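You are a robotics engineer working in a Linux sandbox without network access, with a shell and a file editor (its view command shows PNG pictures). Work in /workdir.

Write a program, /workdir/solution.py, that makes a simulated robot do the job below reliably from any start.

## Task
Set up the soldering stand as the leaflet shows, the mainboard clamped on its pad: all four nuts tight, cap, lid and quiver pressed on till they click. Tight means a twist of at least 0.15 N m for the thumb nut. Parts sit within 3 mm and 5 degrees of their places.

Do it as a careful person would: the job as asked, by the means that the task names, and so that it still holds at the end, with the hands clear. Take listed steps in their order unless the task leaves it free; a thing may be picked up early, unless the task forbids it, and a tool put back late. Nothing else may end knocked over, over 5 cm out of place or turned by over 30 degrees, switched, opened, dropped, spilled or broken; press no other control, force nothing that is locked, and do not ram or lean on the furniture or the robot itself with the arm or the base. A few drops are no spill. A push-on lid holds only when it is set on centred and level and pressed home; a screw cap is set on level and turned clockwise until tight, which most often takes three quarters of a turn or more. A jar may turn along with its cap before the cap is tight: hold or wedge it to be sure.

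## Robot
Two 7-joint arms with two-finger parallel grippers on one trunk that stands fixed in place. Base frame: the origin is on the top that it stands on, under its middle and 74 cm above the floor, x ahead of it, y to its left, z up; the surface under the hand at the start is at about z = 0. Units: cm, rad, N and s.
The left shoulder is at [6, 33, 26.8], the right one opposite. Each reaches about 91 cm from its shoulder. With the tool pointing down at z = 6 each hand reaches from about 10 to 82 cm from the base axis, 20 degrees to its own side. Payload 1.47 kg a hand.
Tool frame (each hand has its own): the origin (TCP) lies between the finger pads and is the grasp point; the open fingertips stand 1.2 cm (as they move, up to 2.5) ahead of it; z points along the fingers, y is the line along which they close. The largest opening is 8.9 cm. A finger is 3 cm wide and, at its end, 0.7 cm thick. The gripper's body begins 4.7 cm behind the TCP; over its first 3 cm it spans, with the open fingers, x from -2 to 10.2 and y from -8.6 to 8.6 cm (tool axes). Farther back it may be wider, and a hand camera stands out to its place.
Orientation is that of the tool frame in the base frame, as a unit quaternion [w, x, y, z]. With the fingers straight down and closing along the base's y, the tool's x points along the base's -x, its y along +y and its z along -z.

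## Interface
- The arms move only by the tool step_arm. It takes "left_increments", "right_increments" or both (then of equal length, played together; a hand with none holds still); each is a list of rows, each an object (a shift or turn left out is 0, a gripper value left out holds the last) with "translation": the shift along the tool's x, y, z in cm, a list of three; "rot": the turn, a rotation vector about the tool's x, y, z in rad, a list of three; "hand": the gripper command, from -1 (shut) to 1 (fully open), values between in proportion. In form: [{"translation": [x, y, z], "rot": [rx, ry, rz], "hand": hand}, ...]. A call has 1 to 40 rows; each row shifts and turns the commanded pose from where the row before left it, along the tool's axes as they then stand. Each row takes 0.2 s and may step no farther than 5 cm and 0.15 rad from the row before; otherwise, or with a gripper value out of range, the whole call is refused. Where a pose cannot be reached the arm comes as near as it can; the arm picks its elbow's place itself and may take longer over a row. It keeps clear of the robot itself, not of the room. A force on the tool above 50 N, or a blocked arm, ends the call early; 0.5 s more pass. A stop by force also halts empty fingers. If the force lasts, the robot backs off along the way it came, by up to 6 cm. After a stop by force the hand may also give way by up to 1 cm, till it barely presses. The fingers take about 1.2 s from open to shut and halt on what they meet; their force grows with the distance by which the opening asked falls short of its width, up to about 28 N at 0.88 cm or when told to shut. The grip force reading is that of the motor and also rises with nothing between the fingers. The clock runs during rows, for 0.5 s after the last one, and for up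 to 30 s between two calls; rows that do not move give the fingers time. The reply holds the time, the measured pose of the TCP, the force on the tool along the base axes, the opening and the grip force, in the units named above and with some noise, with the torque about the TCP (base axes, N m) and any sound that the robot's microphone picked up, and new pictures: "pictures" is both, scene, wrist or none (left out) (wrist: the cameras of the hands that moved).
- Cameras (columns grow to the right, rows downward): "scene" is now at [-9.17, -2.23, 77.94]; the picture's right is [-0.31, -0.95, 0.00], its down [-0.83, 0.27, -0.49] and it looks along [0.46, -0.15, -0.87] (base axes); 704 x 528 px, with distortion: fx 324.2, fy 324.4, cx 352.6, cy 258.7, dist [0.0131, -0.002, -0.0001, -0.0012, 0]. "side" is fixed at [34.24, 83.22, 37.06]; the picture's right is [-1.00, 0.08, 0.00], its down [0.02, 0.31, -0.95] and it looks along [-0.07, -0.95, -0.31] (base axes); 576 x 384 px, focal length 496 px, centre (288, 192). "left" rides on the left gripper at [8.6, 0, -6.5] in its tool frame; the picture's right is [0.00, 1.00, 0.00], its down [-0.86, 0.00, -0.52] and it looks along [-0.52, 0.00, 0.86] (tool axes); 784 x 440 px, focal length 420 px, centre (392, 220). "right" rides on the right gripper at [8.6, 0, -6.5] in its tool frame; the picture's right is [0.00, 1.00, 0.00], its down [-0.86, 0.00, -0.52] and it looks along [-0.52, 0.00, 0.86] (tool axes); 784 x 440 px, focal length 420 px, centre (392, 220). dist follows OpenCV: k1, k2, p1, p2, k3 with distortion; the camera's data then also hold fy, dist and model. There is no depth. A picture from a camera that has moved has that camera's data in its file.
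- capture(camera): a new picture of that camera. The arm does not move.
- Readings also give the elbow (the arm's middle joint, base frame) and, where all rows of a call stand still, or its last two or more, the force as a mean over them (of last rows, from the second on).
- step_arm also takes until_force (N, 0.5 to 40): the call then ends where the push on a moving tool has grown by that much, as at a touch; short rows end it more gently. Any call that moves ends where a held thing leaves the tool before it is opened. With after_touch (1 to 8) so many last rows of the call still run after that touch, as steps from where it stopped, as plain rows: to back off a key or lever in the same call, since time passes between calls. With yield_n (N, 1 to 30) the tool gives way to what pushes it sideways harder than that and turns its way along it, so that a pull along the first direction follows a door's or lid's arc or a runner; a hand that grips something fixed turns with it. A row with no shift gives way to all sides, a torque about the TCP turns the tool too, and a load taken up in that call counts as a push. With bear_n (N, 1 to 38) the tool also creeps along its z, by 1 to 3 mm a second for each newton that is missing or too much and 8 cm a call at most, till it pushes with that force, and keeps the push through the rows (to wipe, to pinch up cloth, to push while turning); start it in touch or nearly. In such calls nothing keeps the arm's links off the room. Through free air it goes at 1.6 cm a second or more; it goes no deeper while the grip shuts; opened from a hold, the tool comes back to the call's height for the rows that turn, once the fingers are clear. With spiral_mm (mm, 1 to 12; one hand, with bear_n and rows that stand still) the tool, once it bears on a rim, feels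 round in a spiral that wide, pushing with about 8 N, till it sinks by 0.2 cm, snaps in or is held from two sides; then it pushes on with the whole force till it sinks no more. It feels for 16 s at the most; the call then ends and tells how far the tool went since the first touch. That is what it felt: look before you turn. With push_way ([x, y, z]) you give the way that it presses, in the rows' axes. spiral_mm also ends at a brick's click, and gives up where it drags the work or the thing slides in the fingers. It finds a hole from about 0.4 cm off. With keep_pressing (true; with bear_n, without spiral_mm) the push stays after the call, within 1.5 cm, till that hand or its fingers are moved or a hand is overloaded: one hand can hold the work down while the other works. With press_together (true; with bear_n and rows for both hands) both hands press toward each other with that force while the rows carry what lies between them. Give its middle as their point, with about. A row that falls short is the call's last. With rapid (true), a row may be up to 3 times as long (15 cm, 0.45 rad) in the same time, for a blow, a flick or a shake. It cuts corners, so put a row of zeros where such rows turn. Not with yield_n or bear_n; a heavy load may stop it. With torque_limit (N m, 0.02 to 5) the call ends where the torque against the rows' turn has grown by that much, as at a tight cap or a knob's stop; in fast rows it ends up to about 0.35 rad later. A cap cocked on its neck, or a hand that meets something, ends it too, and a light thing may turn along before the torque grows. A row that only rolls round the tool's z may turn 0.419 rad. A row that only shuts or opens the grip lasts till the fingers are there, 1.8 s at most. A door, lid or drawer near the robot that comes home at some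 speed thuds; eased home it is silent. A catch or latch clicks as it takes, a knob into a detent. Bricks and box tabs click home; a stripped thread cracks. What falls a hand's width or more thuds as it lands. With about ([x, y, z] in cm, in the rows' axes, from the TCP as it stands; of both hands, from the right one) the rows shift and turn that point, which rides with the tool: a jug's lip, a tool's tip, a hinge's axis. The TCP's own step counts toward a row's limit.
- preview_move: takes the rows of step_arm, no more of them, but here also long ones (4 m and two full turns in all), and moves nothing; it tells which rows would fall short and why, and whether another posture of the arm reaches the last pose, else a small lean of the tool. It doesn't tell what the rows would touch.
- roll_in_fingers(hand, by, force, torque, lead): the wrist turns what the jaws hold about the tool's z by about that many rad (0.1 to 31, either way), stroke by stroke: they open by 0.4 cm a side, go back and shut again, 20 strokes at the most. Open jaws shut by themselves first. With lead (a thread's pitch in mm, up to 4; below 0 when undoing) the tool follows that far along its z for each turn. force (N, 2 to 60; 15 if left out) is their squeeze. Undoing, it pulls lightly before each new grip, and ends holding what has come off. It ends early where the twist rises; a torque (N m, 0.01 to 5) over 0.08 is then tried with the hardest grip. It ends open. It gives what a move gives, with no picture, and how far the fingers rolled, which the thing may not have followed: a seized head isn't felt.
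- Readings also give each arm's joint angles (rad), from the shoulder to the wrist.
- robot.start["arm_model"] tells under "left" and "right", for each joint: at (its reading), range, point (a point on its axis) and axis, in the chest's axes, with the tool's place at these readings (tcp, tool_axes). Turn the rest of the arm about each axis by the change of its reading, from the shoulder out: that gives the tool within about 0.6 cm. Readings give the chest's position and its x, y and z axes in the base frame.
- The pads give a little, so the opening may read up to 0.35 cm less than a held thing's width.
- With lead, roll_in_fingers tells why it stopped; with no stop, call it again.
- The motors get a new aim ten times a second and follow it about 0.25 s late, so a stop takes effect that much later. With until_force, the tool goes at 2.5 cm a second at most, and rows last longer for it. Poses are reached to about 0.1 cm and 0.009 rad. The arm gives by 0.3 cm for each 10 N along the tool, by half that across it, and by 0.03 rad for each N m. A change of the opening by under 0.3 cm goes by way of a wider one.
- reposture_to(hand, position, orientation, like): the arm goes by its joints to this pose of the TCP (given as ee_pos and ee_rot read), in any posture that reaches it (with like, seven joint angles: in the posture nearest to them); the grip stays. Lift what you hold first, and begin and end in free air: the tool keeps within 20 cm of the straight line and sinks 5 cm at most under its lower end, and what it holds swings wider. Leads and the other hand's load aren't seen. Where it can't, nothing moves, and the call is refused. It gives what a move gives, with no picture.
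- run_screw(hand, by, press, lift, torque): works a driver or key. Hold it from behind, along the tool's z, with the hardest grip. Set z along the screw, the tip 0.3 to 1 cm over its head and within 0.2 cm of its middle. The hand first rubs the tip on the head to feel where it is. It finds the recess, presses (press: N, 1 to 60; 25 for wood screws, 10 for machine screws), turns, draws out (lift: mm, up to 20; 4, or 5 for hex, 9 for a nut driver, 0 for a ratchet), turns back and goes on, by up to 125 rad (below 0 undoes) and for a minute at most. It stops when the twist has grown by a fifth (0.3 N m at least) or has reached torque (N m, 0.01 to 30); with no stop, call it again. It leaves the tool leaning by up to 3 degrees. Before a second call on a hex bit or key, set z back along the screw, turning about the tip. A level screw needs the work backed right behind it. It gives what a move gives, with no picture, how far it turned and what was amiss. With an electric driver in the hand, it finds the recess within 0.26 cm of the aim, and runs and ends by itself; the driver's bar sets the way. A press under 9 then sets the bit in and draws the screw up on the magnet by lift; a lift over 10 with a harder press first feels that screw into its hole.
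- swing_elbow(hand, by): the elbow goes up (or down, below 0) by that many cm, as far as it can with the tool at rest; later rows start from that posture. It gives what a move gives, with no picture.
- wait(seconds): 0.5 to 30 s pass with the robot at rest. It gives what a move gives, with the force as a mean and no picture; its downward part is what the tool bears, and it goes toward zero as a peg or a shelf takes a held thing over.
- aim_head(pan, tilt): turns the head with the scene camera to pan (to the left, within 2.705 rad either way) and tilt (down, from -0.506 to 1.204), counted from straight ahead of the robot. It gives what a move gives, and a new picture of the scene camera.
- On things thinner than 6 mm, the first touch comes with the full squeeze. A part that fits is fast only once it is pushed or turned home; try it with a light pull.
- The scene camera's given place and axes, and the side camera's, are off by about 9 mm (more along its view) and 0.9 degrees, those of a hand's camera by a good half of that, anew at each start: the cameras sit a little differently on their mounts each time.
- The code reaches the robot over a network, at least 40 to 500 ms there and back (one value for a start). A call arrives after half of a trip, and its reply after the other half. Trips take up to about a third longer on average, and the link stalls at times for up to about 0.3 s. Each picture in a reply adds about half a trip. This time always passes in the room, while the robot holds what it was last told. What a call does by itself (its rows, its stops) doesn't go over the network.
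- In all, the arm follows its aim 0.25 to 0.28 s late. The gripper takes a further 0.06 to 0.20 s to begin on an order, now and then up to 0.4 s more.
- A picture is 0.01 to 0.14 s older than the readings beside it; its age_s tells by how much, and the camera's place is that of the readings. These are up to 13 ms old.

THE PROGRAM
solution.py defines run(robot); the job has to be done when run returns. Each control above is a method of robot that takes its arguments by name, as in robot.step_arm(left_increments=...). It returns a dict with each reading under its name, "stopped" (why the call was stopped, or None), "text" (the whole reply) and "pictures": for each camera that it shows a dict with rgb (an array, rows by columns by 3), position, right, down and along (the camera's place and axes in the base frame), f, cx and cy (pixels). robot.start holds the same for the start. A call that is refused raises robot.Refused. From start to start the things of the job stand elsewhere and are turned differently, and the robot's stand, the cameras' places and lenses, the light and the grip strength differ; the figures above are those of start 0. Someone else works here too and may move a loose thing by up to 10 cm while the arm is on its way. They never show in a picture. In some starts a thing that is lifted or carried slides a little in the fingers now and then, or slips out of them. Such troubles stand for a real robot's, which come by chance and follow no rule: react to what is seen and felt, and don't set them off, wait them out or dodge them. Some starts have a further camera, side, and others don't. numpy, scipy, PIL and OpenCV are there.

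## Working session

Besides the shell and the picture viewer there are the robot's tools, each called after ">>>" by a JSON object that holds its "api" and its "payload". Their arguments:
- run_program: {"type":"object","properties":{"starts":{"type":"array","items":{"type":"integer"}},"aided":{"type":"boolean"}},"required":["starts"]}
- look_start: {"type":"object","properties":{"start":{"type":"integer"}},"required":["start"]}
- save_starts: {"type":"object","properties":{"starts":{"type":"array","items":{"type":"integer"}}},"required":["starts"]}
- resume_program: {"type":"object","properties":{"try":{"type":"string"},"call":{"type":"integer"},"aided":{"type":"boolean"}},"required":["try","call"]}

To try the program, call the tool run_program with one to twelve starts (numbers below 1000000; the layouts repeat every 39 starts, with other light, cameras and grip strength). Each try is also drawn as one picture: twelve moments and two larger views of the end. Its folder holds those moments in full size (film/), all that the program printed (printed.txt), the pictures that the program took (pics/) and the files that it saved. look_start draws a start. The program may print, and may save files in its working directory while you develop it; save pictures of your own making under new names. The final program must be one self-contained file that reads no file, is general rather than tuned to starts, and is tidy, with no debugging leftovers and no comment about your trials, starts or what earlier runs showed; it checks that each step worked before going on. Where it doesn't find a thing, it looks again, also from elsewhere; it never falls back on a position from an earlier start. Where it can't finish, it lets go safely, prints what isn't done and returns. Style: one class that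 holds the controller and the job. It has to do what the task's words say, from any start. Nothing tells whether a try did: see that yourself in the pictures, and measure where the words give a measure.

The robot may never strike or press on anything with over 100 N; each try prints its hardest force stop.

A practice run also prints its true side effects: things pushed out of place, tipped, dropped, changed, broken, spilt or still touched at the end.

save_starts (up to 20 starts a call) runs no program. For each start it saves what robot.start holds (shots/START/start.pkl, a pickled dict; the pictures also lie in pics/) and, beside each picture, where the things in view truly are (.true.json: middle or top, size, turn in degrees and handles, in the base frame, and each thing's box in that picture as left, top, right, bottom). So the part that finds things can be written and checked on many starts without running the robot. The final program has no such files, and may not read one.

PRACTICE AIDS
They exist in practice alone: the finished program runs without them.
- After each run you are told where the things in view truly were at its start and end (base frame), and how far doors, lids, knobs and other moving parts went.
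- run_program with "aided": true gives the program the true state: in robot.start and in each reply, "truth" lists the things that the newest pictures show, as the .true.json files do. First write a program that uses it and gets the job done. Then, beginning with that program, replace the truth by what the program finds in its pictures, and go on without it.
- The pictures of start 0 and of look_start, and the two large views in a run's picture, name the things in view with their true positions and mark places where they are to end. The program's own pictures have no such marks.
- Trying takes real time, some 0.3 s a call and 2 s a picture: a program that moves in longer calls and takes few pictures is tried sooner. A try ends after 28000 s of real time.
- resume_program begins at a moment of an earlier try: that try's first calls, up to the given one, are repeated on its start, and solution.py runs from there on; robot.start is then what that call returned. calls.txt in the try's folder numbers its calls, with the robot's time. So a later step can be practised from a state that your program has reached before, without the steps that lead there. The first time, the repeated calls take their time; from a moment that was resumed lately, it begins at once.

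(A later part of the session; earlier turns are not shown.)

```bash
cd /workdir; cat src/30_vision.py
```

```text
    # ---------------------------------------------------------------- pictures

    @staticmethod
    def place_of(picture):
        return frame(picture["position"], Rotation.from_matrix(
            np.transpose([picture["right"], picture["down"], picture["along"]])).as_rotvec())

    def view_of(self, arm, picture, width):
        """A hand camera's picture, made ready for fitting."""
        seen = self.place_of(picture)
        image = cv2.GaussianBlur(picture["rgb"].astype(np.float32), (0, 0), 0.7)
        tool = seen @ frame(-UP * np.median(self.standoffs[arm] or [0.0])) @ inverse(CAMERA_MOUNT)
        return SimpleNamespace(arm=arm, seen=seen, tool=tool, image=image,
                               colours=self.colours_of(arm, image, picture["f"] / seen[2, 3]),
                               focal=picture["f"], centre=np.array([picture["cx"], picture["cy"]]),
                               fingers=placed(fingers(width, 0.1 if arm in self.calibrated else 0.7), tool))

    def colours_of(self, arm, image, scale):
        """Red, blue, light and glint of each pixel; scale is in pixels to the cm."""
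        logs = np.log(cv2.GaussianBlur(image, (0, 0), 0.6) + 1)
        tints, light = logs[..., [0, 2]] - logs[..., 1:2], logs[..., 1].copy()
        coarse, lit = tints[4::8, 4::8], light[4::8, 4::8]
        tint = self.tint.get(arm, np.float32((-0.19, -0.19)))
        for near in (0.12, 0.07, 0.06):
            mat = (np.linalg.norm(coarse - tint, axis=-1) < near) & (lit > 3.5)
            tint = np.median(coarse[mat], axis=0) if mat.sum() > 400 else tint
        self.tint.setdefault(arm, tint)
        usual = np.median(lit[mat]) if mat.sum() > 200 else np.median(lit) - 0.3
        spread = [cv2.GaussianBlur(np.float32(layer), (0, 0), scale / 2) for layer in (mat * (lit - usual), mat)]
        level = cv2.resize(spread[0] / (spread[1] + 0.03), light.shape[::-1]) + usual
        glint = cv2.morphologyEx(light, cv2.MORPH_TOPHAT, np.ones((int(5 * scale),) * 2))
        return np.float32(np.dstack([tints - tint, light - level, glint]))

    def look(self, arm):
        """The picture that came with the arm's last move, or else a new one."""
        if arm not in (self.now.get("pictures") or {}):
            self.play(arm, [{}], pictures="wrist")
        seen = self.place_of(self.now["pictures"][arm])
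        if seen[2, 2] < -0.7:
            # The camera's given place may stand out from its mount, along its view.
            self.standoffs[arm].append(((seen @ inverse(CAMERA_MOUNT))[2, 3] - self.now[arm + "_ee_pos"][2]) / seen[2, 2])
        view = self.view_of(arm, self.now["pictures"][arm], self.width(arm))
        self.offset[arm] = view.tool[:3, 3] - self.now[arm + "_ee_pos"]
        return view

    def camera(self, view):
        return view.seen @ self.mount[view.arm]

    def pixels(self, view, points):
        local = carry(inverse(self.camera(view)), points)
        return view.focal * local[..., :2] / np.maximum(local[..., 2:], 0.5) + view.centre

    def rays(self, view, pixels):
        """The camera's place, and the ways from it through some pixels."""
        camera = self.camera(view)
        local = np.c_[(pixels - view.centre) / view.focal, np.ones(len(pixels))]
        return camera[:3, 3], unit(local @ camera[:3, :3].T)

    @staticmethod
    def inside(view, pixels, border=3):
        return (np.abs(pixels - view.centre) < view.centre - border).all(-1)

    def visible(self, view, points, solids=NOTHING):
        eye = self.camera(view)[:3, 3]
        hits = ray_hits(joined([solids, view.fingers]), eye, points - eye, 0.012).min(0)
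        return (hits > 1) & self.inside(view, self.pixels(view, points))

    @staticmethod
    def sample(image, pixels):
        pixels = pixels.astype(np.float32)
        return cv2.remap(image, pixels[..., 0], pixels[..., 1], cv2.INTER_LINEAR, borderMode=cv2.BORDER_REPLICATE)

    @staticmethod
    def likenesses(colours, paint):
        """How well colours match each shade of a paint, from 0 to 1."""
        red, blue, light, glint = np.moveaxis(colours, -1, 0)
        values = dict(red=red, blue=blue, cool=blue - red, light=light, glint=glint)
        within = [np.min([np.minimum(values[name] - low, high - values[name]) / SOFTNESS[name]
                          for name, (low, high) in ranges.items()], axis=0) for ranges in PAINTS[paint]]
        return np.clip(np.array(within) + 0.5, 0, 1)

    def likeness(self, colours, paint):
        return self.likenesses(colours, paint).max(0)

    # ------------------------------------------------------------ model fitting

    def outline(self, kind, pose, view, hidden):
        """The model's edge points that show: in its own frame, as pixels, and their ways in the picture."""
        eye = self.camera(view)[:3, 3]
        local = np.concatenate([kind.rims, flanks(kind.solids, carry(inverse(pose), eye), kind.spacing)])
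        edges, own = carry_edges(pose, local), placed(kind.solids, pose)
        if hidden is None:
            shows = ray_hits(own, eye, edges[:, 0] - eye, 0.012).min(0) > 1
        else:
            shows = self.visible(view, edges[:, 0], joined([own, hidden]))
        at, ahead, aside = np.moveaxis(self.pixels(view, edges[shows, :1] + edges[shows] * [[0], [0.01], [0.01]]), 1, 0)
        return local[shows, 0], at, unit(ahead - at), aside - at

    def match(self, kind, pose, view, hidden, reach):
        """For the model's visible edge points, the picture's edge within reach (cm) of each."""
        points, at, along, darker = self.outline(kind, pose, view, hidden)
        if len(points) == 0:
            return None
        eye, normal = self.camera(view)[:3, 3], along[:, ::-1] * [-1, 1]
        darker = np.sign((darker * normal).sum(1))
        scale = view.focal / np.median(np.linalg.norm(carry(pose, points) - eye, axis=1))
        span = max(2.0, max(reach, 0.07) * scale)
        steps = np.arange(-int(2 * span) - 3, int(2 * span) + 4) / 2
        line = at[:, None] + steps[:, None] * normal[:, None]
        profile = sum(self.sample(view.image, line + aside * along[:, None]) for aside in (-1.5, 0, 1.5)) / 3
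        change, steps = profile[:, 2:] - profile[:, :-2], steps[1:-1]
        slope = np.linalg.norm(change, axis=2) * (change.sum(2) * darker[:, None] <= 0)
        peaks = (slope[:, 1:-1] >= slope[:, 2:]) & (slope[:, 1:-1] > slope[:, :-2])
        worth = peaks * slope[:, 1:-1] ** 0.7 * np.exp(-(steps[1:-1] / span) ** 2)
        best, rows = worth.argmax(1) + 1, np.arange(len(at))
        before, top, after = (slope[rows, best + k] for k in (-1, 0, 1))
        miss = steps[best] + np.clip(0.25 * (before - after) / np.minimum(before + after - 2 * top, -1e-3), -0.5, 0.5)
        return SimpleNamespace(view=view, points=points, found=at + miss[:, None] * normal, normal=normal,
                               miss=miss, weight=np.clip((top - 1.5) / 9, 0, 1) * (worth.max(1) > 0), span=span,
                               slack=max(1.2, 0.05 * scale))

    def adjust(self, kind, pose, matches, prior=None, calibrate=False):
        """The pose, and if asked the camera's mount, that best explain the matched edges.

        A prior is a pose to stay near, and the weights of the shifts and turns from it
        along the axes of some frame.
        """
        matches = [match for match in matches if match]
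        centre, axes, weights = prior or (pose, np.eye(4), np.ones(6))
        for _ in range(4 if matches else 0):
            middle = carry(pose, kind.middle)
            normal, right = np.diag([3, 3, 3, 9, 9, 9] * 2).astype(float), np.zeros(12)
            for match in matches:
                camera, points = self.camera(match.view), carry(pose, match.points)
                local = carry(inverse(camera), points)
                miss = ((self.pixels(match.view, points) - match.found) * match.normal).sum(1)
                slant = (match.normal * local[:, :2]).sum(1) / local[:, 2]
                rate = np.c_[match.normal, -slant] * match.view.focal / local[:, 2:]
                world = rate @ camera[:3, :3].T
                rates = np.c_[world, np.cross(points - middle, world), -rate, -np.cross(local, rate)]
                trust = match.weight ** 2 / (1 + (miss / max(0.5, match.span / 4)) ** 2)
                normal += rates.T @ (rates * trust[:, None])
                right -= rates.T @ (miss * trust)
            both = np.kron(np.eye(2), axes[:3, :3])
            stiffness = both @ np.diag(weights) @ both.T
            normal[:6, :6] += stiffness
            right[:6] += stiffness @ np.r_[carry(centre, kind.middle) - middle, turn_of(centre @ inverse(pose))]
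            count = 12 if calibrate else 6
            step = np.linalg.solve(normal[:count, :count], right[:count])
            pose = frame(middle + step[:3], step[3:6]) @ shifted(pose, -middle)
            if calibrate:
                arm = matches[0].view.arm
                self.mount[arm] = self.mount[arm] @ frame(step[6:9], step[9:])
        return pose

    def fit(self, kind, pose, views, hidden=NOTHING, reaches=(0.4, 0.2, 0.1), prior=None):
        """Refine a pose on the edges; also gives the share of the model's edges that were met."""
        for reach in reaches:
            moved = self.adjust(kind, pose, [self.match(kind, pose, view, hidden, reach) for view in views], prior)
            pose = moved if kind.fold else moved @ frame(turn=-UP * yaw_of(inverse(pose) @ moved))
        matches = [self.match(kind, pose, view, hidden, 0.0) for view in views]
        met = [match.weight ** 0.5 / (1 + (match.miss / match.slack) ** 4) for match in matches if match]
        return pose, sum(one.sum() for one in met) / (sum(len(one) for one in met) + 8)

    def refit(self, kind, view, hidden, prior, nudges):
        """The best fit on one picture, begun from the prior's pose with each of some nudges along its axes."""
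        expected, axes, _ = prior
        middle, best = carry(expected, kind.middle), (expected, -1.0)
        for *shift, turn in [(0, 0, 0, 0), *nudges]:
            start = frame(middle + axes[:3, :3] @ shift, axes[:3, 2] * turn) @ shifted(expected, -middle)
            pose, met = self.fit(kind, start, [view], hidden, (0.25, 0.15, 0.1, 0.07), prior)
            best = (pose, met) if met > best[1] + 0.03 else best
            if best[1] > 0.68:
                break
        return best

    def window(self, kind, view, spot, hidden):
        """The picture round a spot, in cells: their rays, colours and the ways of their edges."""
        eye, centre = self.camera(view)[:3, 3], self.pixels(view, spot)
        cell = max(0.8, (kind.size + 0.2) * view.focal / np.linalg.norm(spot - eye) / (CELLS - 4))
        steps = np.arange(-CELLS - SLIDE, CELLS + SLIDE + 1) * cell
        grid = np.stack(np.meshgrid(steps, steps), -1) + centre
        rays = self.rays(view, grid.reshape(-1, 2))[1]
        clear = ray_hits(joined([hidden, view.fingers]), eye, rays).min(0).reshape(grid.shape[:2])
        clear[~self.inside(view, grid, 0)] = 0.0
        free = clear > np.linalg.norm(spot - eye) - 0.5
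        image = self.sample(cv2.GaussianBlur(view.image, (0, 0), 0.4 * cell), grid)
        down, across = np.gradient(image, axis=(0, 1))
        ways = np.dstack([(across ** 2 - down ** 2).sum(2), 2 * (across * down).sum(2)])
        ways *= free[..., None] / (np.linalg.norm(ways, axis=2, keepdims=True) + 30 * min(cell, 3))
        colours = self.sample(view.colours, grid)
        like = np.dstack([self.likeness(colours, paint) for paint in kind.paints])
        layers = np.dstack([cv2.GaussianBlur(ways, (0, 0), 0.7), like * free[..., None]])
        return SimpleNamespace(view=view, eye=eye, centre=centre, cell=cell, clear=clear, like=like,
                               rays=rays.reshape(*clear.shape, 3), layers=np.float32(layers))

    @staticmethod
    def render(kind, pose, eye, rays):
        """For a grid of rays: where the model is met, which paints show, and the ring round them."""
        hits = ray_hits(placed(kind.solids, pose), eye, rays.reshape(-1, 3)).reshape(-1, *rays.shape[:2])
        depth, paint = hits.min(0), kind.solids["paint"][hits.argmin(0)]
        painted = np.dstack([np.isfinite(depth) & (paint == one) for one in kind.paints])
        ring = (cv2.dilate(np.uint8(painted.any(2)), np.ones((7, 7))) > 0) & np.isinf(depth)
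        return depth, painted, ring

    def overlap(self, kind, pose, windows):
        """How well the model's paint and that of the pictures cover each other."""
        common, either = 0.0, 8.0
        for window in windows:
            depth, painted, ring = self.render(kind, pose, window.eye, window.rays)
            painted &= (depth < window.clear + 0.3)[..., None]
            common += window.like[painted].sum()
            open_ring = ring & (window.clear > depth.min() if kind.name in self.fallen else np.isinf(window.clear))
            either += painted.sum() + window.like[open_ring, 0].sum()
        return common / either

    def slide(self, kind, pose, window):
        """How well the model agrees with a window at each small shift across it."""
        _, painted, ring = self.render(kind, pose, window.eye, window.rays[SLIDE:-SLIDE, SLIDE:-SLIDE])
        pattern = np.zeros((*ring.shape, 2 + len(kind.paints)), np.float32)
        pattern[..., 2:] = 0.7 * painted / (painted.sum() + 5)
        pattern[..., 2] -= 0.5 * ring / (ring.sum() + 5)
        _, at, along, _ = self.outline(kind, pose, window.view, None)
        u, v = np.clip(np.round((at - window.centre) / window.cell).astype(int) + CELLS, 0, 2 * CELLS).T
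        ways = np.c_[along[:, 1] ** 2 - along[:, 0] ** 2, -2 * along[:, 0] * along[:, 1]]
        np.add.at(pattern[..., :2], (v, u), ways / (len(ways) + 5))
        return cv2.matchTemplate(window.layers, pattern, cv2.TM_CCORR)

    def ground(self, point, solids):
        """The height of the topmost of some solids under a point, or of the bench."""
        return max(self.level, 30.0 - ray_hits(solids, np.r_[point[:2], 30.0], -UP[None]).min(initial=np.inf))

    def guesses(self, kind, windows, spot, hidden, count):
        """The most likely ways for a thing to rest near a spot."""
        side = np.arange(-SLIDE + 2, SLIDE - 1) * (kind.size + 0.2) / (CELLS - 4)
        ground = self.ground(spot, hidden)
        floor, lies = (ground, ground) if kind.lies and 0.8 < ground < spot[2] + 0.3 else (0.0, kind.lies)
        levels = np.unique([*np.linspace(floor, floor + 1, 5), lies] if lies else [0.0])
        shifts = np.stack(np.meshgrid(side, side, levels - lies), -1).reshape(-1, 3)
        cells = [(self.pixels(one.view, spot + shifts) - one.centre) / one.cell + SLIDE for one in windows]
        unlikely = 0.04 * np.abs(shifts[:, 2])
        ranked = []
        for rest in kind.rests:
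            pose = shifted(rest, (*(spot - carry(rest, kind.middle))[:2], lies))
            agreement = np.mean([self.sample(self.slide(kind, pose, window), at[None])[0]
                                 for window, at in zip(windows, cells)], axis=0) - unlikely
            ranked.append((agreement.max() - 0.05 * min(tilt_of(pose), 1.5), shifted(pose, shifts[agreement.argmax()])))
        kept = []
        for _, pose in sorted(ranked, key=lambda entry: -entry[0]):
            if len(kept) < count and all(np.linalg.norm(turn_of(pose @ inverse(other))) > 0.3 for other in kept):
                kept.append(pose)
        return kept

    def judge(self, kind, guess, windows, hidden):
        """Fit a guess to the windows' pictures; gives the pose and a score from 0 to 1."""
        prior = guess, np.eye(4), np.array([0, 0, 20, 30 * kind.size ** 2, 30 * kind.size ** 2, 0])
        pose, met = self.fit(kind, guess, [window.view for window in windows], hidden,
                             (max(0.3, kind.size / 12), 0.3, 0.15, 0.1), prior)
        hull = carry(pose, kind.hull)
        lowest = hull[:, 2].min() - self.level
        afloat = max(0.0, -0.3 - lowest, min(lowest - max(kind.lies, 1.0), distance_to(hidden, hull[::3]).min()) - 0.4)
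        sunk = (distance_to(hidden, carry(pose, kind.cores)) < -0.05).mean(1).max() * (kind not in TRAYS)
        doubt = 0.2 * afloat + 0.6 * sunk + 0.03 * min(tilt_of(pose), 1.5)
        return pose, (met + self.overlap(kind, pose, windows)) / 2 - doubt

    def windows(self, kind, views, spot, hidden):
        """Windows on a spot in the few views that show it best."""
        around = spot + 0.5 * kind.size * np.array([(0, 0, 0), (1, 0, 0), (-1, 0, 0), (0, 1, 0), (0, -1, 0)])
        shares = [self.visible(view, around, NOTHING).mean() for view in views]
        views = [views[k] for k in np.argsort(shares)[::-1] if shares[k] >= max(0.3, max(shares) - 0.3)]
        views = [view for view in views if view.arm == views[0].arm or len(self.calibrated) == 2]
        return [self.window(kind, view, spot, hidden) for view in views[:3]]

    @staticmethod
    def rocked(kind, pose):
        """A pose brought to the nearest rest, and from there tilted every way, as on the edge of a tray."""
        up = max((pose[:3, :3] @ rest[2, :3] for rest in kind.rests), key=lambda way: way[2])
        middle, angle = carry(pose, kind.middle), min(0.4, 0.55 / kind.size)
        level = frame(turn=unit(np.cross(up, UP)) * np.arccos(min(1.0, up[2]))) @ shifted(pose, -middle)
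        return [frame(middle, turn) @ level for turn in [0 * UP, *angle * spins(6)[:, :3, 0]]]

    def identify(self, kind, views, spot, hidden, known=None):
        """The pose in which a thing of this kind fits best near a spot, and its score.

        The search is more thorough for a thing that is known to be there in some pose.
        """
        windows = self.windows(kind, views, spot, hidden)
        if not windows:
            return frame(spot), 0.0
        guesses = self.guesses(kind, windows, spot, hidden, 3 if known is None else 5) + [known] * (known is not None)
        pose, score = max((self.judge(kind, guess, windows, hidden) for guess in guesses), key=lambda fit: fit[1])
        if known is not None and kind.lies and score > LIKELY:
            fits = [(pose, score)] + [self.judge(kind, guess, windows, hidden) for guess in self.rocked(kind, pose)]
            pose, score = fits[np.argmax([fit[1] - 0.025 * (k > 1) for k, fit in enumerate(fits)])]
        return pose, score

    def masks(self, view, paint):
        """The pixels of each shade of a paint, and those of all its shades together."""
        masks = list(np.uint8(self.likenesses(view.colours, paint) > 0.5))
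        return masks + [np.max(masks, axis=0)] * (len(masks) > 1)

    def spots(self, kind, views, hidden):
        """Places where the views show a patch of about the kind's colour and size."""
        height = carry(kind.rests[0], kind.middle)[2]
        # A thing that has fallen may lie on the base or the pad.
        bare = np.isin(hidden["paint"], ("slate", "red")) & (kind.name in self.fallen) & (hidden["paint"] != kind.paints[0])
        found = []
        for view, mask in [(view, mask) for view in views for mask in self.masks(view, kind.paints[0])]:
            for one in joined([view.fingers, hidden[~bare]]):
                outline = self.pixels(view, rims(one[None], 9.0, every=True)[:, 0])
                cv2.fillConvexPoly(mask, cv2.convexHull(np.int32(outline)), 0)
            scale = view.focal / np.linalg.norm(self.camera(view)[2, 3] - kind.lies - height)
            mask = cv2.morphologyEx(mask, cv2.MORPH_CLOSE, np.ones((3, 3)))
            mask = cv2.morphologyEx(mask, cv2.MORPH_OPEN, np.ones((max(2, int(scale * min(0.4, kind.area / 40))),) * 2))
            for contour in cv2.findContours(mask, cv2.RETR_EXTERNAL, cv2.CHAIN_APPROX_SIMPLE)[0]:
                if cv2.contourArea(contour) < 8:
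                    continue
                eye, rays = self.rays(view, cv2.convexHull(contour)[:, 0])
                if rays[:, 2].max() > -0.2:
                    continue
                way = rays.mean(0)
                level = height + max(kind.lies, eye[2] + way[2] * ray_hits(hidden[bare], eye, way[None]).min(initial=np.inf))
                patch = cv2.moments(np.float32(eye + rays * (level - eye[2]) / rays[:, 2:])[:, :2].copy())
                ratio = patch["m00"] / kind.area
                if 0.2 < ratio < 5.0:
                    spot = np.array([patch["m10"] / patch["m00"], patch["m01"] / patch["m00"], level])
                    if self.on_bench(spot, eye):
                        found.append((abs(np.log(ratio)), spot))
        kept = []
        for _, spot in sorted(found, key=lambda entry: entry[0]):
            if all(np.linalg.norm(spot - other) > max(1.2, 0.4 * np.sqrt(kind.area)) for other in kept):
                kept.append(spot)
        return kept

    def on_bench(self, spot, eye):
        """Whether a spot seen from the eye is at this workplace, and no part of the room or the robot."""
        sight = spot + np.linspace(0, 1, 25)[:, None] * (eye - spot)
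        return (self.room_gap(sight).min() > 1.0 and self.column_gap(sight).min() > 0.8
                and spot[0] > -2 and spot[1] < self.room.right + BENCH_WIDTH)

    def find(self, kind, views, hidden, count):
        """The best few things of a kind in the views."""
        results = [self.identify(kind, views, spot, hidden) for spot in self.spots(kind, views, hidden)[:count + 10]]
        things = []
        for pose, score in sorted(results, key=lambda result: -result[1]):
            self.note("   ", kind.name, pose[:3, 3].round(1), round(np.degrees(tilt_of(pose))), round(score, 2))
            thing = SimpleNamespace(kind=kind, pose=pose, score=score, seat=None, seen=False, misses=0, fast=False, rolled=0.0)
            apart = all(np.linalg.norm(self.middle(thing) - self.middle(other)) > (13 if kind in TRAYS else 1.1)
                        for other in things)
            if score > LIKELY and apart and self.room_gap(carry(pose, kind.hull)).min() > -1.5:
                things.append(thing)
        return things[:count]

    @staticmethod
    def middle(thing):
        return carry(thing.pose, thing.kind.middle)

    @staticmethod
    def solids_of(things):
        return joined(placed(thing.kind.solids, thing.pose) for thing in things)
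```

```bash
cd /workdir; cat src/40_survey.py src/90_dev.py; sed -n 150,299p src/10_parts.py
```

```text
    # ------------------------------------------------------------ looking round

    def obstacles(self, but=None, near=None):
        """Solids of all that stands on the bench, or of that near a point."""
        solids = joined([self.trays, self.racks, self.others(but, self.held)])
        if near is None:
            return solids
        size = np.hypot(np.linalg.norm(solids["half"], axis=1), solids["height"])
        return solids[np.linalg.norm(solids["pose"][:, :2, 3] - near[:2], axis=1) < size + 17]

    def hand_gap(self, poses, width, solids):
        """For each tool pose, the least distance of the hand from the bench and from some solids."""
        poses = np.reshape(poses, (-1, 4, 4))
        points = hand_points(width) @ poses[:, :3, :3].transpose(0, 2, 1) + poses[:, None, :3, 3]
        return np.minimum(distance_to(solids, points), points[..., 2] - self.level).min(1)

    def setbacks(self, arm, poses):
        """For each tool pose, how often one much like it has not worked out."""
        counts = np.zeros(len(poses))
        for pose in (pose for whose, pose in self.shunned if whose == arm):
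            alike = np.linalg.norm(poses[:, :3, :3] - pose[:3, :3], axis=(1, 2)) < 0.6
            counts += (np.linalg.norm(poses[:, :3, 3] - pose[:3, 3], axis=1) < 3.0) * np.where(alike, 1.0, 0.3)
        return counts

    def arms_for(self, point):
        """Both arms, first the one to which a point lies handier."""
        return sorted(ARMS, key=lambda arm: 7 * self.parked(arm)
                      + abs(np.linalg.norm(point[:2] - self.chains[arm].points[0, :2]) - 40))

    @staticmethod
    def aimed(point, yaw, lean, distance):
        """The tool pose whose camera looks at a point from a distance."""
        pose = hand_down((0, 0, 0), yaw, lean)
        return shifted(pose, point - carry(pose @ CAMERA_MOUNT, (0, -0.06 * distance, distance)))

    def vantages(self, arm, point, distance, count, apart, leans=(0.0, 0.5, 0.9, -0.25), but=None):
        """Some poses that the arm can take to see a point from ways well apart."""
        outward = np.arctan2(*(point - self.chains[arm].points[0])[1::-1])
        solids, chosen = self.obstacles(but, point), []
        for lean, more in [(lean, more) for more in (0, 6, 14) for lean in leans]:
            for turn in (1.9, 4.4, 3.14, 0.9, 5.4, 2.5, 3.8, 1.4, 4.9, 0.4, 5.9):
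                pose = self.aimed(point, outward + turn + np.pi, lean, distance + more)
                eye = (pose @ CAMERA_MOUNT)[:3, 3]
                if (all(apart(pose @ CAMERA_MOUNT, other @ CAMERA_MOUNT) for other in chosen)
                        and self.setbacks(arm, pose[None])[0] < 0.9
                        and self.on_bench(point + UP, eye) and ray_hits(solids, eye, point[None] + UP - eye).min(initial=9) > 0.9
                        and self.hand_gap([pose, self.overhead(arm, pose)], OPEN, self.obstacles(near=point)).min() > 2.0
                        and self.posture(arm, [self.overhead(arm, pose), pose])[1] > 0.8):
                    chosen.append(pose)
                    if len(chosen) == count:
                        return chosen
        return chosen

    def views_from(self, arm, poses):
        if poses and self.width(arm) < OPEN - 0.5 and not len(self.load[arm]):
            self.rise(arm)
            self.grip(arm, OPEN)
        return [self.look(arm) for pose in poses if self.travel(arm, pose, pictures="wrist")]

    def views_on(self, point, but=None, distance=21.0):
        """Two close views of a point, or as many as can be had."""
        def apart(one, other):
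            return one[:3, 2] @ other[:3, 2] < 0.82

        views = []
        for arm in self.arms_for(point):
            poses = self.vantages(arm, point, distance, 2, apart, but=but)
            views += self.views_from(arm, poses[:2 - len(views)])
            if len(views) == 2:
                break
        return views

    def sweep(self, aside=0.0):
        """Pictures straight down from high up, along the whole workplace."""
        views = []
        for y in self.room.right + np.linspace(18, BENCH_WIDTH - 4, 7):
            point = np.array([self.room.back - 41 + aside, y, 0.0])
            for arm in self.arms_for(point) if abs(y) > 15 else [ARMS[int(y < 0)], ARMS[int(y >= 0)]]:
                got = self.views_from(arm, [self.aimed(point, np.pi / 2, CAMERA_LEAN, 46.0)])
                views += got
                if got:
                    break
        return views

    def map_mat(self, views):
        """Let the hand cameras' view of the mat, and so of the room, replace the head's."""
        seen, mat = np.zeros((2, *self.mat.shape), bool)
        for view in views:
            shows = self.visible(view, FLOOR.reshape(-1, 3)).reshape(mat.shape)
            seen |= shows
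            mat |= shows & (self.likeness(self.sample(view.colours, self.pixels(view, FLOOR)), "mat") > 0.5)
        self.mat = np.where(seen, ndimage.binary_opening(mat, np.ones((3, 3))), self.mat)
        self.room = self.room_from(self.mat)

    def calibrate(self, arm):
        """Find how a hand's camera sits on its mount, from pictures of the base taken at many angles."""
        def apart(one, other):
            return np.linalg.norm(turn_of(one @ inverse(other))) > 0.85

        middle = self.middle(self.base)
        poses = self.vantages(arm, middle, 23.0, 4, apart, leans=(0.0, 0.3))
        poses += self.vantages(arm, middle, 25.0, 6 - len(poses), apart, leans=(1.0, 0.7))
        outward = np.arctan2(*(middle - self.chains[arm].points[0])[1::-1])
        poses.sort(key=lambda pose: (np.arctan2(pose[1, 0], pose[0, 0]) - outward + np.pi) % (2 * np.pi))
        return self.solve_mount(self.views_from(arm, poses))

    def solve_mount(self, views):
        pose, loose = self.base.pose, (self.base.pose, np.eye(4), np.array([0, 0, 10, 2e4, 2e4, 0]))
        fits = [self.fit(BASE, pose, [view], reaches=(1.8, 1.4, 1.0, 0.6, 0.4, 0.2, 0.1), prior=loose) for view in views]
        matches = [self.match(BASE, own, view, NOTHING, 0.1) for view, (own, met) in zip(views, fits) if met > 0.45]
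        self.note("calibration", [round(met, 2) for _, met in fits])
        if len(matches) < 3:
            return False
        for span in (60.0, 12.0, 4.0):
            for match in matches:
                match.span = span
            pose = self.adjust(BASE, pose, matches, calibrate=True)
        for reach in (0.3, 0.15, 0.1):
            pose = self.adjust(BASE, pose, [self.match(BASE, pose, view, NOTHING, reach) for view in views], calibrate=True)
        met = self.fit(BASE, pose, views, reaches=())[1]
        self.note(views[0].arm, "mount", self.mount[views[0].arm][:3, 3].round(2), turn_of(self.mount[views[0].arm]).round(4),
                  "base", pose[:3, 3].round(3), turn_of(pose).round(4), round(met, 2))
        if met > 0.5:
            self.level = (pose[2, 3] + self.level * len(self.calibrated)) / (1 + len(self.calibrated))
            self.base.pose = laid_flat(pose, self.level)
            self.calibrated.add(views[0].arm)
        return met > 0.5

    def take_stock(self, views):
        """Find the trays and the parts in the views of a sweep."""
        for kind in KINDS[1:]:
            hidden = self.solids_of(self.things)
            for thing in self.find(kind, views, hidden, kind.count):
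                if kind in TRAYS:
                    fits = [(*self.identify(tray, views, self.middle(thing), hidden), tray) for tray in TRAYS]
                    pose, _, tray = max(fits, key=lambda fit: fit[1])
                    self.trays = joined([self.trays, placed(tray.solids, laid_flat(pose, self.level))])
                else:
                    self.things.append(thing)
                    if thing.score > SURE and carry(thing.pose, kind.hull)[:, 2].min() > kind.lies - 0.4:
                        self.racks = joined([self.racks, placed(kind.rack, thing.pose)])

    def level_under(self, point):
        """The height of the mat or the tray under a point."""
        return TRAY_TOP if distance_to(self.trays, np.r_[point[:2], self.level + TRAY_TOP / 2]) < 0 else 0.0

    def settled(self, kind, pose):
        """A fitted pose, laid flat where it is nearly so, and turned to show its tilt about its own y."""
        if kind.reversible and pose[2, 2] < 0:
            pose = pose @ kind.same[len(kind.same) // 2]
        for level in [self.level_under(pose[:3, 3])] + [kind.lies] * bool(len(kind.rack)):
            flat = laid_flat(pose, self.level + level - kind.hull[:, 2].min())
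            rises = (carry(pose, kind.hull) - carry(flat, kind.hull))[:, 2]
            if np.ptp(rises) < 0.34 and abs(rises.mean()) < 0.25:
                return shifted(flat, (carry(pose, kind.middle) - carry(flat, kind.middle)) * [1, 1, 0])
        return pose if kind.fold else pose @ frame(turn=UP * np.arctan2(pose[2, 1], pose[2, 0]))

    def others(self, *things):
        return self.solids_of(other for other in self.things if all(other is not thing for thing in things))

    def dressed_base(self):
        """The base's kind, with what is seated on it hiding its paint and its edges."""
        worn = placed(self.solids_of(thing for thing in self.things if thing.seat), inverse(self.base.pose))
        worn["paint"], worn["skip"] = "", "S"
        return SimpleNamespace(**dict(vars(BASE), solids=joined([BASE.solids, worn])))

    def forget(self, thing):
        self.things = [other for other in self.things if other is not thing]

    def relocate(self, thing, pose):
        """Note a thing's new pose; the base takes along what is seated on it."""
        for other in self.things if thing is self.base else ():
            if other.seat:
                other.pose = pose @ inverse(thing.pose) @ other.pose
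        thing.pose = pose

    def locate(self, thing):
        """Look closely at where a thing should be, and round about; tells whether it was found."""
        kind, pose, hidden = self.dressed_base(), thing.pose, NOTHING
        if thing is not self.base:
            kind, hidden = thing.kind, self.solids_of(other for other in self.things if other is not thing
                                                      and (other.seen or other.score > max(SURE, thing.score)))
        for _ in range(2):
            middle = carry(pose, kind.middle)
            views = self.views_on(middle, thing, max(21.0, 2.2 * kind.size))
            pose, thing.score = self.identify(kind, views, middle, hidden, known=pose)
            self.note("locate", kind.name, pose[:3, 3].round(2), round(np.degrees(tilt_of(pose))), round(thing.score, 2))
            if thing.score > SURE:
                self.relocate(thing, self.settled(kind, pose))
                thing.seen, own = True, self.solids_of([thing])
                self.things = [other for other in self.things if other is thing or other is self.base or other.seat
                               or (distance_to(own, carry(other.pose, other.kind.cores)) < 0).mean(1).max() < 0.2]
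                return True
            nearby = self.find(kind, views, hidden, 1)
            if not nearby or nearby[0].score < SURE - 0.1:
                break
            pose = nearby[0].pose
        return False

    def check_neighbours(self, thing):
        """Look closely at what seems to be in a thing's way, and forget what is not there."""
        for other in list(self.things):
            near = np.linalg.norm(self.middle(other) - self.middle(thing)) < thing.kind.size + other.kind.size + 5
            if near and other is not thing and other is not self.base and not other.seat and not self.locate(other):
                self.forget(other)

    def find_base(self):
        """Look for the base where it was, or else all over the workplace."""
        if self.locate(self.base):
            return True
        for aside in SWEEPS:
            for found in self.find(self.dressed_base(), self.sweep(aside), NOTHING, 1):
                self.relocate(self.base, found.pose)
                if self.locate(self.base):
                    return True
        return False

    def seek(self, seat):
        """A loose part for a seat, looked at closely; None if several sweeps show none."""
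        kind, place = seat.kind, self.seat_pose(seat)[:3, 3]
        for aside in (None, *SWEEPS):
            if aside is None:
                guesses = [thing for thing in self.things if thing.kind is kind and thing.seat is None]
            else:
                sure = self.solids_of(thing for thing in self.things if thing.seat or thing.score > SURE + 0.1)
                guesses = self.find(kind, self.sweep(aside), sure, 4)
            for thing in sorted(guesses, key=lambda thing: 0.2 * thing.misses - thing.score
                                - 9 * (np.linalg.norm(thing.pose[:3, 3] - place) < kind.size + 2)):
                self.forget(thing)
                if self.locate(thing):
                    self.things.append(thing)
                    return thing
        return None

    def note(self, *a):
        print(round(self.now['t'], 1), f'#{_N[0]}', *a, flush=True)


import json as _json, sys as _sys, pickle as _pickle, base64 as _b64, zlib as _zlib
_LOG = []
_N = [0]
_TEXTS = []
_look = SolderingStand.look
def _dev_look(self, arm):
    view = _look(self, arm)
    _LOG.append(dict(arm=arm, width=self.width(arm), position=list(map(float, self.now['pictures'][arm]['position'])), t=self.now['t'], call=_N[0],
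                     tag=getattr(self, 'tag', ''), caller=_sys._getframe(1).f_code.co_name))
    _json.dump(_LOG, open('looks.json', 'w'))
    return view
SolderingStand.look = _dev_look
_order = SolderingStand.order
def _stack():
    import traceback
    return [f.name for f in traceback.extract_stack()][::-1]
def _dev_order(self, control, **k):
    r = _order(self, control, **k)
    refused = str(r['stopped']).startswith('refused')
    _N[0] += not refused
    arm = k.get('hand') or ('left' if 'left_increments' in k else 'right')
    rows = k.get(arm + '_increments', [])
    who = '<'.join(n for n in _stack() if n not in ('play', 'move', '_dev_order', '_stack', '<genexpr>', '<listcomp>', '_dev_look'))[:28]
    opts = {a: b for a, b in k.items() if a not in ('left_increments', 'right_increments', 'position', 'orientation', 'like', 'hand', 'push_way', 'pictures')}
    extra = [l for l in r['text'].split('\n') if not l.startswith(('t:', 'left_', 'right_', 'chest', 'head pan', 'stopped in', 'left joints', 'right joints'))]
    if refused: extra = []
    if control == 'reposture_to':
        q = self.joints(arm)
        if refused or np.abs(q - k['like']).max() > .1:
            extra.append(f"q{q.round(2).tolist()} LIKE{np.round(k['like'], 2).tolist()} pos{np.round(k['position'], 1).tolist()} other{self.joints(self.other(arm)).round(2).tolist()}")
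            self.note('POSTURE', r['stopped'], *extra)
    elif r['stopped'] and 'as much as was asked' not in r['stopped'] and 'sank' not in r['stopped'] and 'twist' not in r['stopped'] or 'reach' in r['text'] or r.get('heard') not in (None, 'snap'):
        self.note('ODD', control, who, r['stopped'], *extra)
    with open('log.txt', 'a') as f:
        f.write(f"#{_N[0]} t{r['t']:.1f} {control} {arm[0]} n{len(rows)} {who} {opts} -> {np.round(self.pose(arm)[:3, 3], 2).tolist()} F{r[arm + '_wrist_force']} w{r[arm + '_width']} g{r[arm + '_gripper_force']} q{self.joints(arm).round(2).tolist()} | {str(r['stopped']).split('; the commanded')[0].replace('stopped in ', '').replace('the force on the tool changed by as much as was asked', 'TOUCH')} | {' / '.join(extra)[:600]}\n")
    if r['t'] > getattr(self, 'cap', 1e9): raise TimeoutError
    return r
SolderingStand.order = _dev_order
_KEEP = ('mat', 'mount', 'tint', 'trays', 'racks', 'offset', 'calibrated', 'skyline', 'shunned', 'level', 'fallen', 'standoffs')
def _dump(s, name):
    _pickle.dump(dict({k: getattr(s, k) for k in _KEEP}, room=s.room.__dict__, call=_N[0],
                      things=[dict(t.__dict__, kind=t.kind.name, seat=None if t.seat is None else [x is t.seat for x in SEATS].index(True)) for t in s.things]), open(name, 'wb'))
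def _restore(s, st):
    for k in _KEEP: setattr(s, k, st.get(k, getattr(s, k)))
    s.room = SimpleNamespace(**st['room']); _N[0] = st['call']
    s.things = [SimpleNamespace(**dict({'misses': 0, 'seen': t['seat'] is not None or t['kind'] == 'base', 'fast': False, 'rolled': 0.}, **t) | dict(kind={k.name: k for k in KINDS}[t['kind']], seat=None if t['seat'] is None else SEATS[t['seat']])) for t in st['things']]
    s.base = s.things[0]
np.set_printoptions(suppress=True, linewidth=200)
def _which(robot, starts):
    return min(starts, key=lambda n: np.abs(np.subtract(starts[n], robot.start['left_ee_pos'] + robot.start['right_ee_pos'])).sum())
SOFTNESS = dict(red=0.06, blue=0.06, cool=0.04, light=0.2, glint=0.2)
PAINTS = {
    "mat": [dict(red=(-0.1, 0.09), blue=(-0.12, 0.1), light=(-0.8, 0.5))],
    "white": [dict(red=(0.11, 0.36), blue=(-0.05, 0.24), light=(0.25, 9))],
    "slate": [dict(red=(0.07, 0.3), blue=(0.08, 0.35), cool=(-0.05, 0.2), light=(-0.8, 0.5))],
    "grey": [dict(red=(0.09, 0.26), cool=(-0.1, 0.1), light=(-0.25, 0.5))],
    "black": [dict(red=(-0.1, 0.45), blue=(-0.22, 0.3), light=(-9, -0.7)),
              dict(red=(0.1, 0.3), blue=(0.06, 0.25), light=(-9, -0.25))],
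    "board": [dict(red=(-2, 0.6), blue=(0.08, 2), cool=(-0.09, 2), light=(-9, 0.4)), dict(light=(-9, -0.4))],
    "red": [dict(red=(0.7, 9), blue=(-0.5, 0.3))],
    "orange": [dict(red=(0.38, 9), blue=(-9, -0.08))],
    "gold": [dict(red=(0.25, 0.7), blue=(-9, -0.22)), dict(red=(0.11, 0.4), blue=(-9, 0.16), light=(0.45, 9), glint=(0.55, 9))],
    "yellow": [dict(red=(0.12, 0.43), blue=(-9, -0.55), light=(-0.4, 9))],
    "blue": [dict(red=(-9, 0.12), blue=(0.35, 9))],
    "green": [dict(red=(-9, -0.22), blue=(-9, -0.1))],
}
BASE_TOP, TRAY_TOP = 1.0, 0.5
STUDS = [(-1.5 + x, y) for x in (-2.8, 2.8) for y in (-4.0, 4.0)]
STUD_TOP = 3.25
SPINDLE, TIN_WELL, POT_WELL = (-11.035, 3.248), (-11.0, -3.8), (6.8, 3.4)
WIPER_WELL, QUIVER_WELL = (7.0, -4.0), (12.2, 3.0)
QUIVER_TUBE = frame((0, 0.59, 1.65), (np.radians(25), 0, 0))


Grip = namedtuple("Grip", "width height reaches spin leans offsets",
                  defaults=(0.0, (0, 10, -10, 20, -20, 30), (0.0, 0.7, -0.7)))
Grip.__doc__ = """How a part is held: across a width, at a height on its axis, the fingertips reaching so far
past that point; the fingers' turn about the axis, leans (degrees) and sideways offsets to choose from."""


def kind(name, solids, area, fold=0, count=1, tips=(0,), lies=0.25, grips=(), reversible=False, rack=(), drawn=()):
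    """A kind of thing, made of solids in its own frame; the first bears the paint it is found by.

    area is that of this paint from above, fold how often the thing looks the same in a
    turn about its z (0 if round), tips are the ways it may have tipped over (degrees
    about x, or about x and y), and lies is the height of the tray or rack it lies on.
    """
    solids = joined(solids)
    hull = rims(solids, 0.4, every=True)[:, 0]
    middle = carry(solids["pose"][0], UP * solids["height"][0] / 2)
    size = np.linalg.norm(hull - middle, axis=1).max()
    spacing = np.clip(size / 12, 0.12, 0.55)
    rests = []
    for tip in tips:
        tipped = frame(turn=np.radians(np.r_[tip, 0, 0][:3]))
        step = 10 if fold or size > 5 else 360 if abs(tipped[2, 2]) > 0.99 else 24
        for yaw in np.radians(np.arange(0, 360 / max(fold, 1), step)):
            rest = frame(turn=yaw * UP) @ tipped
            rests.append(shifted(rest, -UP * carry(rest, hull)[:, 2].min()))
    bulky = [one for k, one in enumerate(solids) if k == 0 or (one["height"] > 0.3 and one["half"].min() > 0.5)]
    cores = np.array([carry(one["pose"], spins(8)[:, :3, 0] * [*np.maximum(0.6 * one["half"], (one["half"] + one["hole"]) / 2), 0]
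                            + UP * one["height"] / 2) for one in bulky])
    same = spins(fold or 24)
    if reversible:
        same = np.concatenate([same, same @ frame(UP * hull[:, 2].max(), (np.pi, 0, 0))])
    return SimpleNamespace(name=name, solids=solids, area=area, fold=fold, count=count, lies=lies, grips=grips,
                           reversible=reversible, rack=joined(rack), hull=hull, cores=cores, middle=middle, size=size,
                           spacing=spacing, rests=rests, same=same, rims=np.concatenate([rims(solids, spacing), *drawn]),
                           paints=[paint for paint in dict.fromkeys(solids["paint"]) if paint])


def wall(place, height, half, thick):
    return solid(*place, BASE_TOP, BASE_TOP + height, half, np.subtract(half, thick), "slate", "BbS", 1)


BASE = kind("base", [
    solid(0, 0, 0, BASE_TOP, (14.5, 7), paint="slate", skip="S"),
    wall((-1.5, 0), 0.25, (4.45, 3.15), 0.15), wall(TIN_WELL, 0.5, 2.3, 0.23), wall(POT_WELL, 0.5, 2.8, 0.345),
    wall(WIPER_WELL, 0.48, (2.46, 1.865), 0.165), wall(QUIVER_WELL, 0.57, (1.7, 1.7), 0.235),
    solid(*SPINDLE, BASE_TOP, 4.0, 0.83, skip="B", shade=1), solid(*SPINDLE, 4.0, 4.7, 0.43, skip="B", shade=1),
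    *[solid(*stud, BASE_TOP, STUD_TOP, 0.3, skip="BT", shade=1) for stud in STUDS]], area=410, fold=1, lies=0.0)
TRAYS = [kind("tray", [solid(0, 0, 0, TRAY_TOP, (14, half), paint="white", skip="BS", shade=1)],
              area=500, fold=2, count=2, lies=0.0) for half in (9.5, 10.0)]
PAD = kind("pad", [
    solid(0, 0, 0, 0.73, (4.19, 2.9), paint="red", skip="S"),
    *[solid(x, 0, 0.73, 0.98, (0.255, 1.96), paint="red", skip="TBS") for x in (-3.52, 3.52)],
    *[solid(x, y, 0.73, 0.98, (0.85, 0.19), paint="red", skip="TBS") for x in (-2.31, 2.31) for y in (-2.6, 2.6)]],
    area=50, fold=2, grips=[Grip(5.8, 0.6, (0.3, 0.15))])
BOARD_EDGE = [(-3.06, 2.07), (2.8, 1.97), (2.79, 2.23), (3.14, 2.23), (2.89, -1.64), (2.46, -1.8), (2.4, -2.13),
              (-1.0, -2.09), (-1.11, -1.37), (-1.68, -1.37), (-1.72, -1.85), (-2.64, -1.83), (-2.72, -1.42),
              (-3.12, -1.37), (-3.1, -0.92), (-2.96, -0.85)]
BOARD = kind("mainboard", [
    solid(0, 0, -0.22, -0.12, (2.95, 2.0), paint="board", skip="TBS"),
    solid(-0.136, -0.66, -0.12, -0.118, (0.376, 0.376), skip="BS", shade=1),
    solid(-0.6, 0.71, -0.12, 0.03, (0.556, 0.565), skip="BS"), solid(-1.92, 0.58, -0.12, 0.035, (0.655, 0.765), skip="BS"),
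    solid(1.1, -1.74, -0.12, 0.21, (0.35, 0.575), skip="BS"), solid(0.79, 1.73, -0.12, 0.175, (0.6, 0.235), skip="BS")],
    area=24, fold=1, lies=1.3, grips=[Grip(4.3, -0.15, (0.5, 0.35, -0.02), spin, (0, 10, -10, 20, -20, 30, -30, 40), (0.0, 0.7, -0.7, 1.2, -1.2))
                                     for spin in (0, np.pi)],
    rack=[solid(0, 0, -1.0, -0.22, (2.0, 1.2))], drawn=[outline_of(BOARD_EDGE, -0.12, 0.25)])
BAR = kind("bar", [
    solid(0, 0, 0, 0.5, (0.68, 5.0), paint="grey", skip="S"),
    *[solid(0, y, 0.48, 0.5, 0.38, skip="BS", shade=-1) for y in (-4, 4)]],
    area=14, fold=2, count=2, lies=1.3, reversible=True, grips=[Grip(1.36, 0.25, (0.45, 0.15), np.pi / 2)],
    rack=[solid(0, y, -0.8, 0, (3.5, 0.4)) for y in (-2.1, 2.1)])
SPACER = kind("spacer", [solid(0, 0, 0, 1.045, 0.695, 0.355, "black", "b", (0, 1))],
              area=1.8, count=4, tips=(0, 90), reversible=True, grips=[Grip(1.4, 0.6, (0.35, 0.15), offsets=(0.0, 0.9, -0.9))])
NUT = kind("nut", [
    solid(0, 0, 0.4, 1.3, 1.08, 0.31, "gold", "b", (0, 1)), solid(0, 0, 0, 0.4, 0.65, 0.31, "gold", "Tt")],
    area=3.8, count=4, tips=(0, 40, 90, 180), grips=[Grip(2.16, 0.85, (0.55, 0.25), 0.0, (0,), (0.0,))])
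TIN = kind("tin", [
    solid(0, 0, 1.0, 1.69, 1.87, paint="orange"), solid(0, 0, 0, 1.0, 1.81, paint="orange", skip="T"),
    solid(0, 0, 1.68, 1.692, 1.61, 0, "white", "BS", 1)], area=12, tips=(0, 90), grips=[Grip(3.74, 1.3, (0.6, 0.4))])
REEL = kind("reel", [
    solid(0, 0, 2.53, 2.68, 2.62, 0.96, "blue", "bB"), solid(0, 0, 0, 0.15, 2.62, 0.96, "blue", "tbT"),
    solid(0, 0, 0.15, 2.53, 2.27, 0.96, skip="TBtb")],
    area=22, tips=(0, 90), reversible=True, grips=[Grip(5.24, 1.6, (1.2, 0.7, 0.2))])
CAP = kind("cap", [solid(0, 0, 0, 1.19, 1.28, paint="black")],
           area=5.8, tips=(0, 90), grips=[Grip(2.56, 0.7, (0.45, 0.2))])
WIPER = kind("wiper", [solid(0, 0, 0, 1.3, (2.18, 1.585), paint="yellow")], area=15.5, fold=2,
             grips=[Grip(3.2, 1.0, (0.35, 0.25)), Grip(4.4, 1.0, (0.35, 0.25), np.pi / 2)])
POT = kind("pot", [
    solid(0, 0, 1.9, 2.2, 1.9, paint="gold", skip="TBS"), solid(0, 0, 0, 2.1, 2.39, 1.93, skip="tb"),
    solid(0, 0, 2.1, 2.8, 2.16, 1.93, skip="Bb")], area=10, grips=[Grip(4.8, 1.5, (0.7, 0.4))])
LID = kind("lid", [
    solid(0, 0, 0, 1.0, 2.495, 2.2, "black", "tb"), solid(0, 0, 0.7, 0.75, 2.3, 1.3, "black", "TBSb"),
    solid(0, 0, 0.75, 1.0, 2.3, 1.53, "black", "TBSb")], area=19, tips=(0, 180), grips=[Grip(4.99, 0.6, (0.4, 0.2))])
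QUIVER = kind("quiver", [
    solid(0, 0, 0, 1.74, (1.375, 1.375), paint="black"), solid(0, 0, -0.4, 5.6, 0.95, 0.57, skip="Bb", pose=QUIVER_TUBE)],
    area=4, fold=1, tips=(0, 79, -90, (0, 90), (0, -90)),
    grips=[Grip(1.9, 3.3, (1.1, 0.6), spin) for spin in (-np.pi / 2, np.pi / 2)]
    + [Grip(2.75, 1.3, (0.5, 0.3), spin) for spin in (0, np.pi)])
IRON = kind("iron", [
    solid(0, 0, 5.2, 16.6, 0.755, paint="green", skip="T"), solid(0, 0, 16.6, 17.2, 0.6, paint="green", skip="BS"),
    solid(0, 0, 0.9, 5.2, 0.19, skip="TB"), solid(0, 0, 0, 0.9, 0.08, skip="TBS")], area=18, tips=(90,), lies=1.35,
    grips=[Grip(1.5, 11.4, (0.6, 0.3, 0.1), 0.0, (-35, -42, -50, -60, -75, -90, 60, 75), (0.0,))],
    rack=[solid(0, 0, z - 0.5, z + 0.5, 1.4) for z in (8.05, 14.8)])
# The order in which they are looked for: what is found hides its own pixels from the later ones.
KINDS = [BASE, TRAYS[0], PAD, REEL, WIPER, IRON, TIN, POT, BOARD, BAR, LID, CAP, NUT, SPACER, QUIVER]

Seat = namedtuple("Seat", "kind pose entry drop fix", defaults=(0.0, None))
Seat.__doc__ = """A part's place on the base: how far above it the part begins to go in, from how far
above it may be let go, and what fastens it."""
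# A nut runs down its stud by so many rad, at this pitch (mm), and is tightened to this torque (N m).
NUT_RUN, NUT_PITCH, NUT_TORQUE = 38.0, 1.0, 0.25
QUIVER_SEAT = frame((*QUIVER_WELL, BASE_TOP))
SEATS = [
    Seat(PAD, frame((-1.5, 0, BASE_TOP)), 0.25, 0.05),
    Seat(BOARD, frame((-1.5, 0, 1.97)), 0.75, 0.75),
    *[Seat(SPACER, frame((*stud, BASE_TOP)), STUD_TOP - BASE_TOP, 0.9) for stud in STUDS],
    *[Seat(BAR, frame((x, 0, 2.05)), STUD_TOP - 2.05, 0.5) for x, _ in STUDS[::2]],
    *[Seat(NUT, frame((*stud, 2.55)), STUD_TOP - 2.55, fix="screw") for stud in STUDS],
    Seat(TIN, frame((*TIN_WELL, BASE_TOP)), 0.48),
    Seat(REEL, frame((*SPINDLE, BASE_TOP)), 3.7),
    Seat(CAP, frame((*SPINDLE, 4.06)), 0.65, fix="click"),
    Seat(WIPER, frame((*WIPER_WELL, BASE_TOP)), 0.46),
    Seat(POT, frame((*POT_WELL, BASE_TOP)), 0.5),
    Seat(LID, frame((*POT_WELL, 3.21)), 0.6, fix="click"),
    Seat(QUIVER, QUIVER_SEAT, 0.6, fix="click"),
    Seat(IRON, QUIVER_SEAT @ QUIVER_TUBE @ frame((0, 0, 0.25)), 5.35, 0.3),
]
```

```bash
cd /workdir; ls runs | grep 014; cat tools/lg.py | head -20; grep -n "=====\|FELL\|FAILED" runs/014_start103/printed.txt | tail -5; python3 tools/lg.py 014_start103 780 1200 "plan|locate|FELL|quiver|POSTURE|ODD|follow|hold" 60 | cut -c1-220
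```

```text
014_start103
014_start106
014_start79
014_start80
014_start85
014_start98
014_start99
import sys,re,glob
run,a,b=sys.argv[1],float(sys.argv[2]),float(sys.argv[3]);only=sys.argv[4] if len(sys.argv)>4 else None;N=int(sys.argv[5]) if len(sys.argv)>5 else 70
d=sorted(glob.glob(f'/workdir/runs/*{run}'))[-1];prev=None;out=[]
for l in open(d+'/printed.txt'):
    m=re.match(r'([\d.]+) #(\d+) (.*)',l)
    if not m:
        if l.strip(): out.append(l.strip()[:200])
        continue
    t=float(m[1]);x=m[3]
    if not a<=t<=b: continue
    if x.startswith('    ') and not x.strip().startswith(('short','pressed','rolled')) and not (only and 'FIND' in only): continue
    if x.startswith('POSTURE None'):
        q=[list(map(float,s.split(','))) for s in re.findall(r'(?:q|LIKE)\[([^\]]*)\]',x)]
        if len(q)<2 or max(abs(u-v) for u,v in zip(*q))<.45: continue
    if only and not re.search(only,x): continue
    x=re.sub(r'\s+',' ',x).replace('[ ','[').replace(' ]',']').replace(', ',',')
    x=re.sub(r'(?<!\d)0\.','.',x);x=re.sub(r'\S*\): the force on the tool changed[ a-z]*','T',x);x=re.sub(r'; the commanded pose.*','',x);x=re.sub(r' other\[.*','',x);x=x.replace('<attempt<fill<run<','').replace('step_arm ','')
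    if x[:24]==prev and 'POSTURE' in x: continue
    prev=x[:24];out.append(f'{t:.0f}#{m[2]} {x[:190]}')
print('\n'.join(out[:N]));print('...',len(out)) if len(out)>N else 0
173:517.4 #262 ===== 18 quiver
178:550.9 #277 FELL quiver [ 16.7 -37.6   0.3] from 4.7
275:828.2 #390 FAILED 18 quiver
276:828.2 #390 ===== 19 iron
285:884.0 #410 ===== inspect
793#379 locate quiver [16.34 -40.83 1.2] 80 .54
810#386 locate quiver [20. -8.69 .55] 1 .26
828#390 locate quiver [31.2 -2.91 2.98] 2 .33
828#390 FAILED 18 quiver
845#395 locate iron [40.26 -42.31 2.15] 90 .79
845#395 plan iron right direct 3.69 [-11.01 . 4.87] lean 75 slants [15,50] to [40.3 -.5 3.] 25 
854#398 follow iron [.02 .02 .] -.001 .76
861#401 hold iron [-.44 -.01 2.06] change [-.04 -.01 -.] [. -.002 .] .77
873#406 hold iron [-.44 -.01 2.06] change [. -. -.] [-.001 -.01 -.003] .55
873#406 follow base [-.03 -. -.] -.001 .7
884#410 follow iron [-.11 -.02 -.] .008 .43
916#423 RESULT undone ['spacer','spacer','spacer','spacer','bar','bar','nut','nut','nut','nut','quiver','iron'] failed [18]
```

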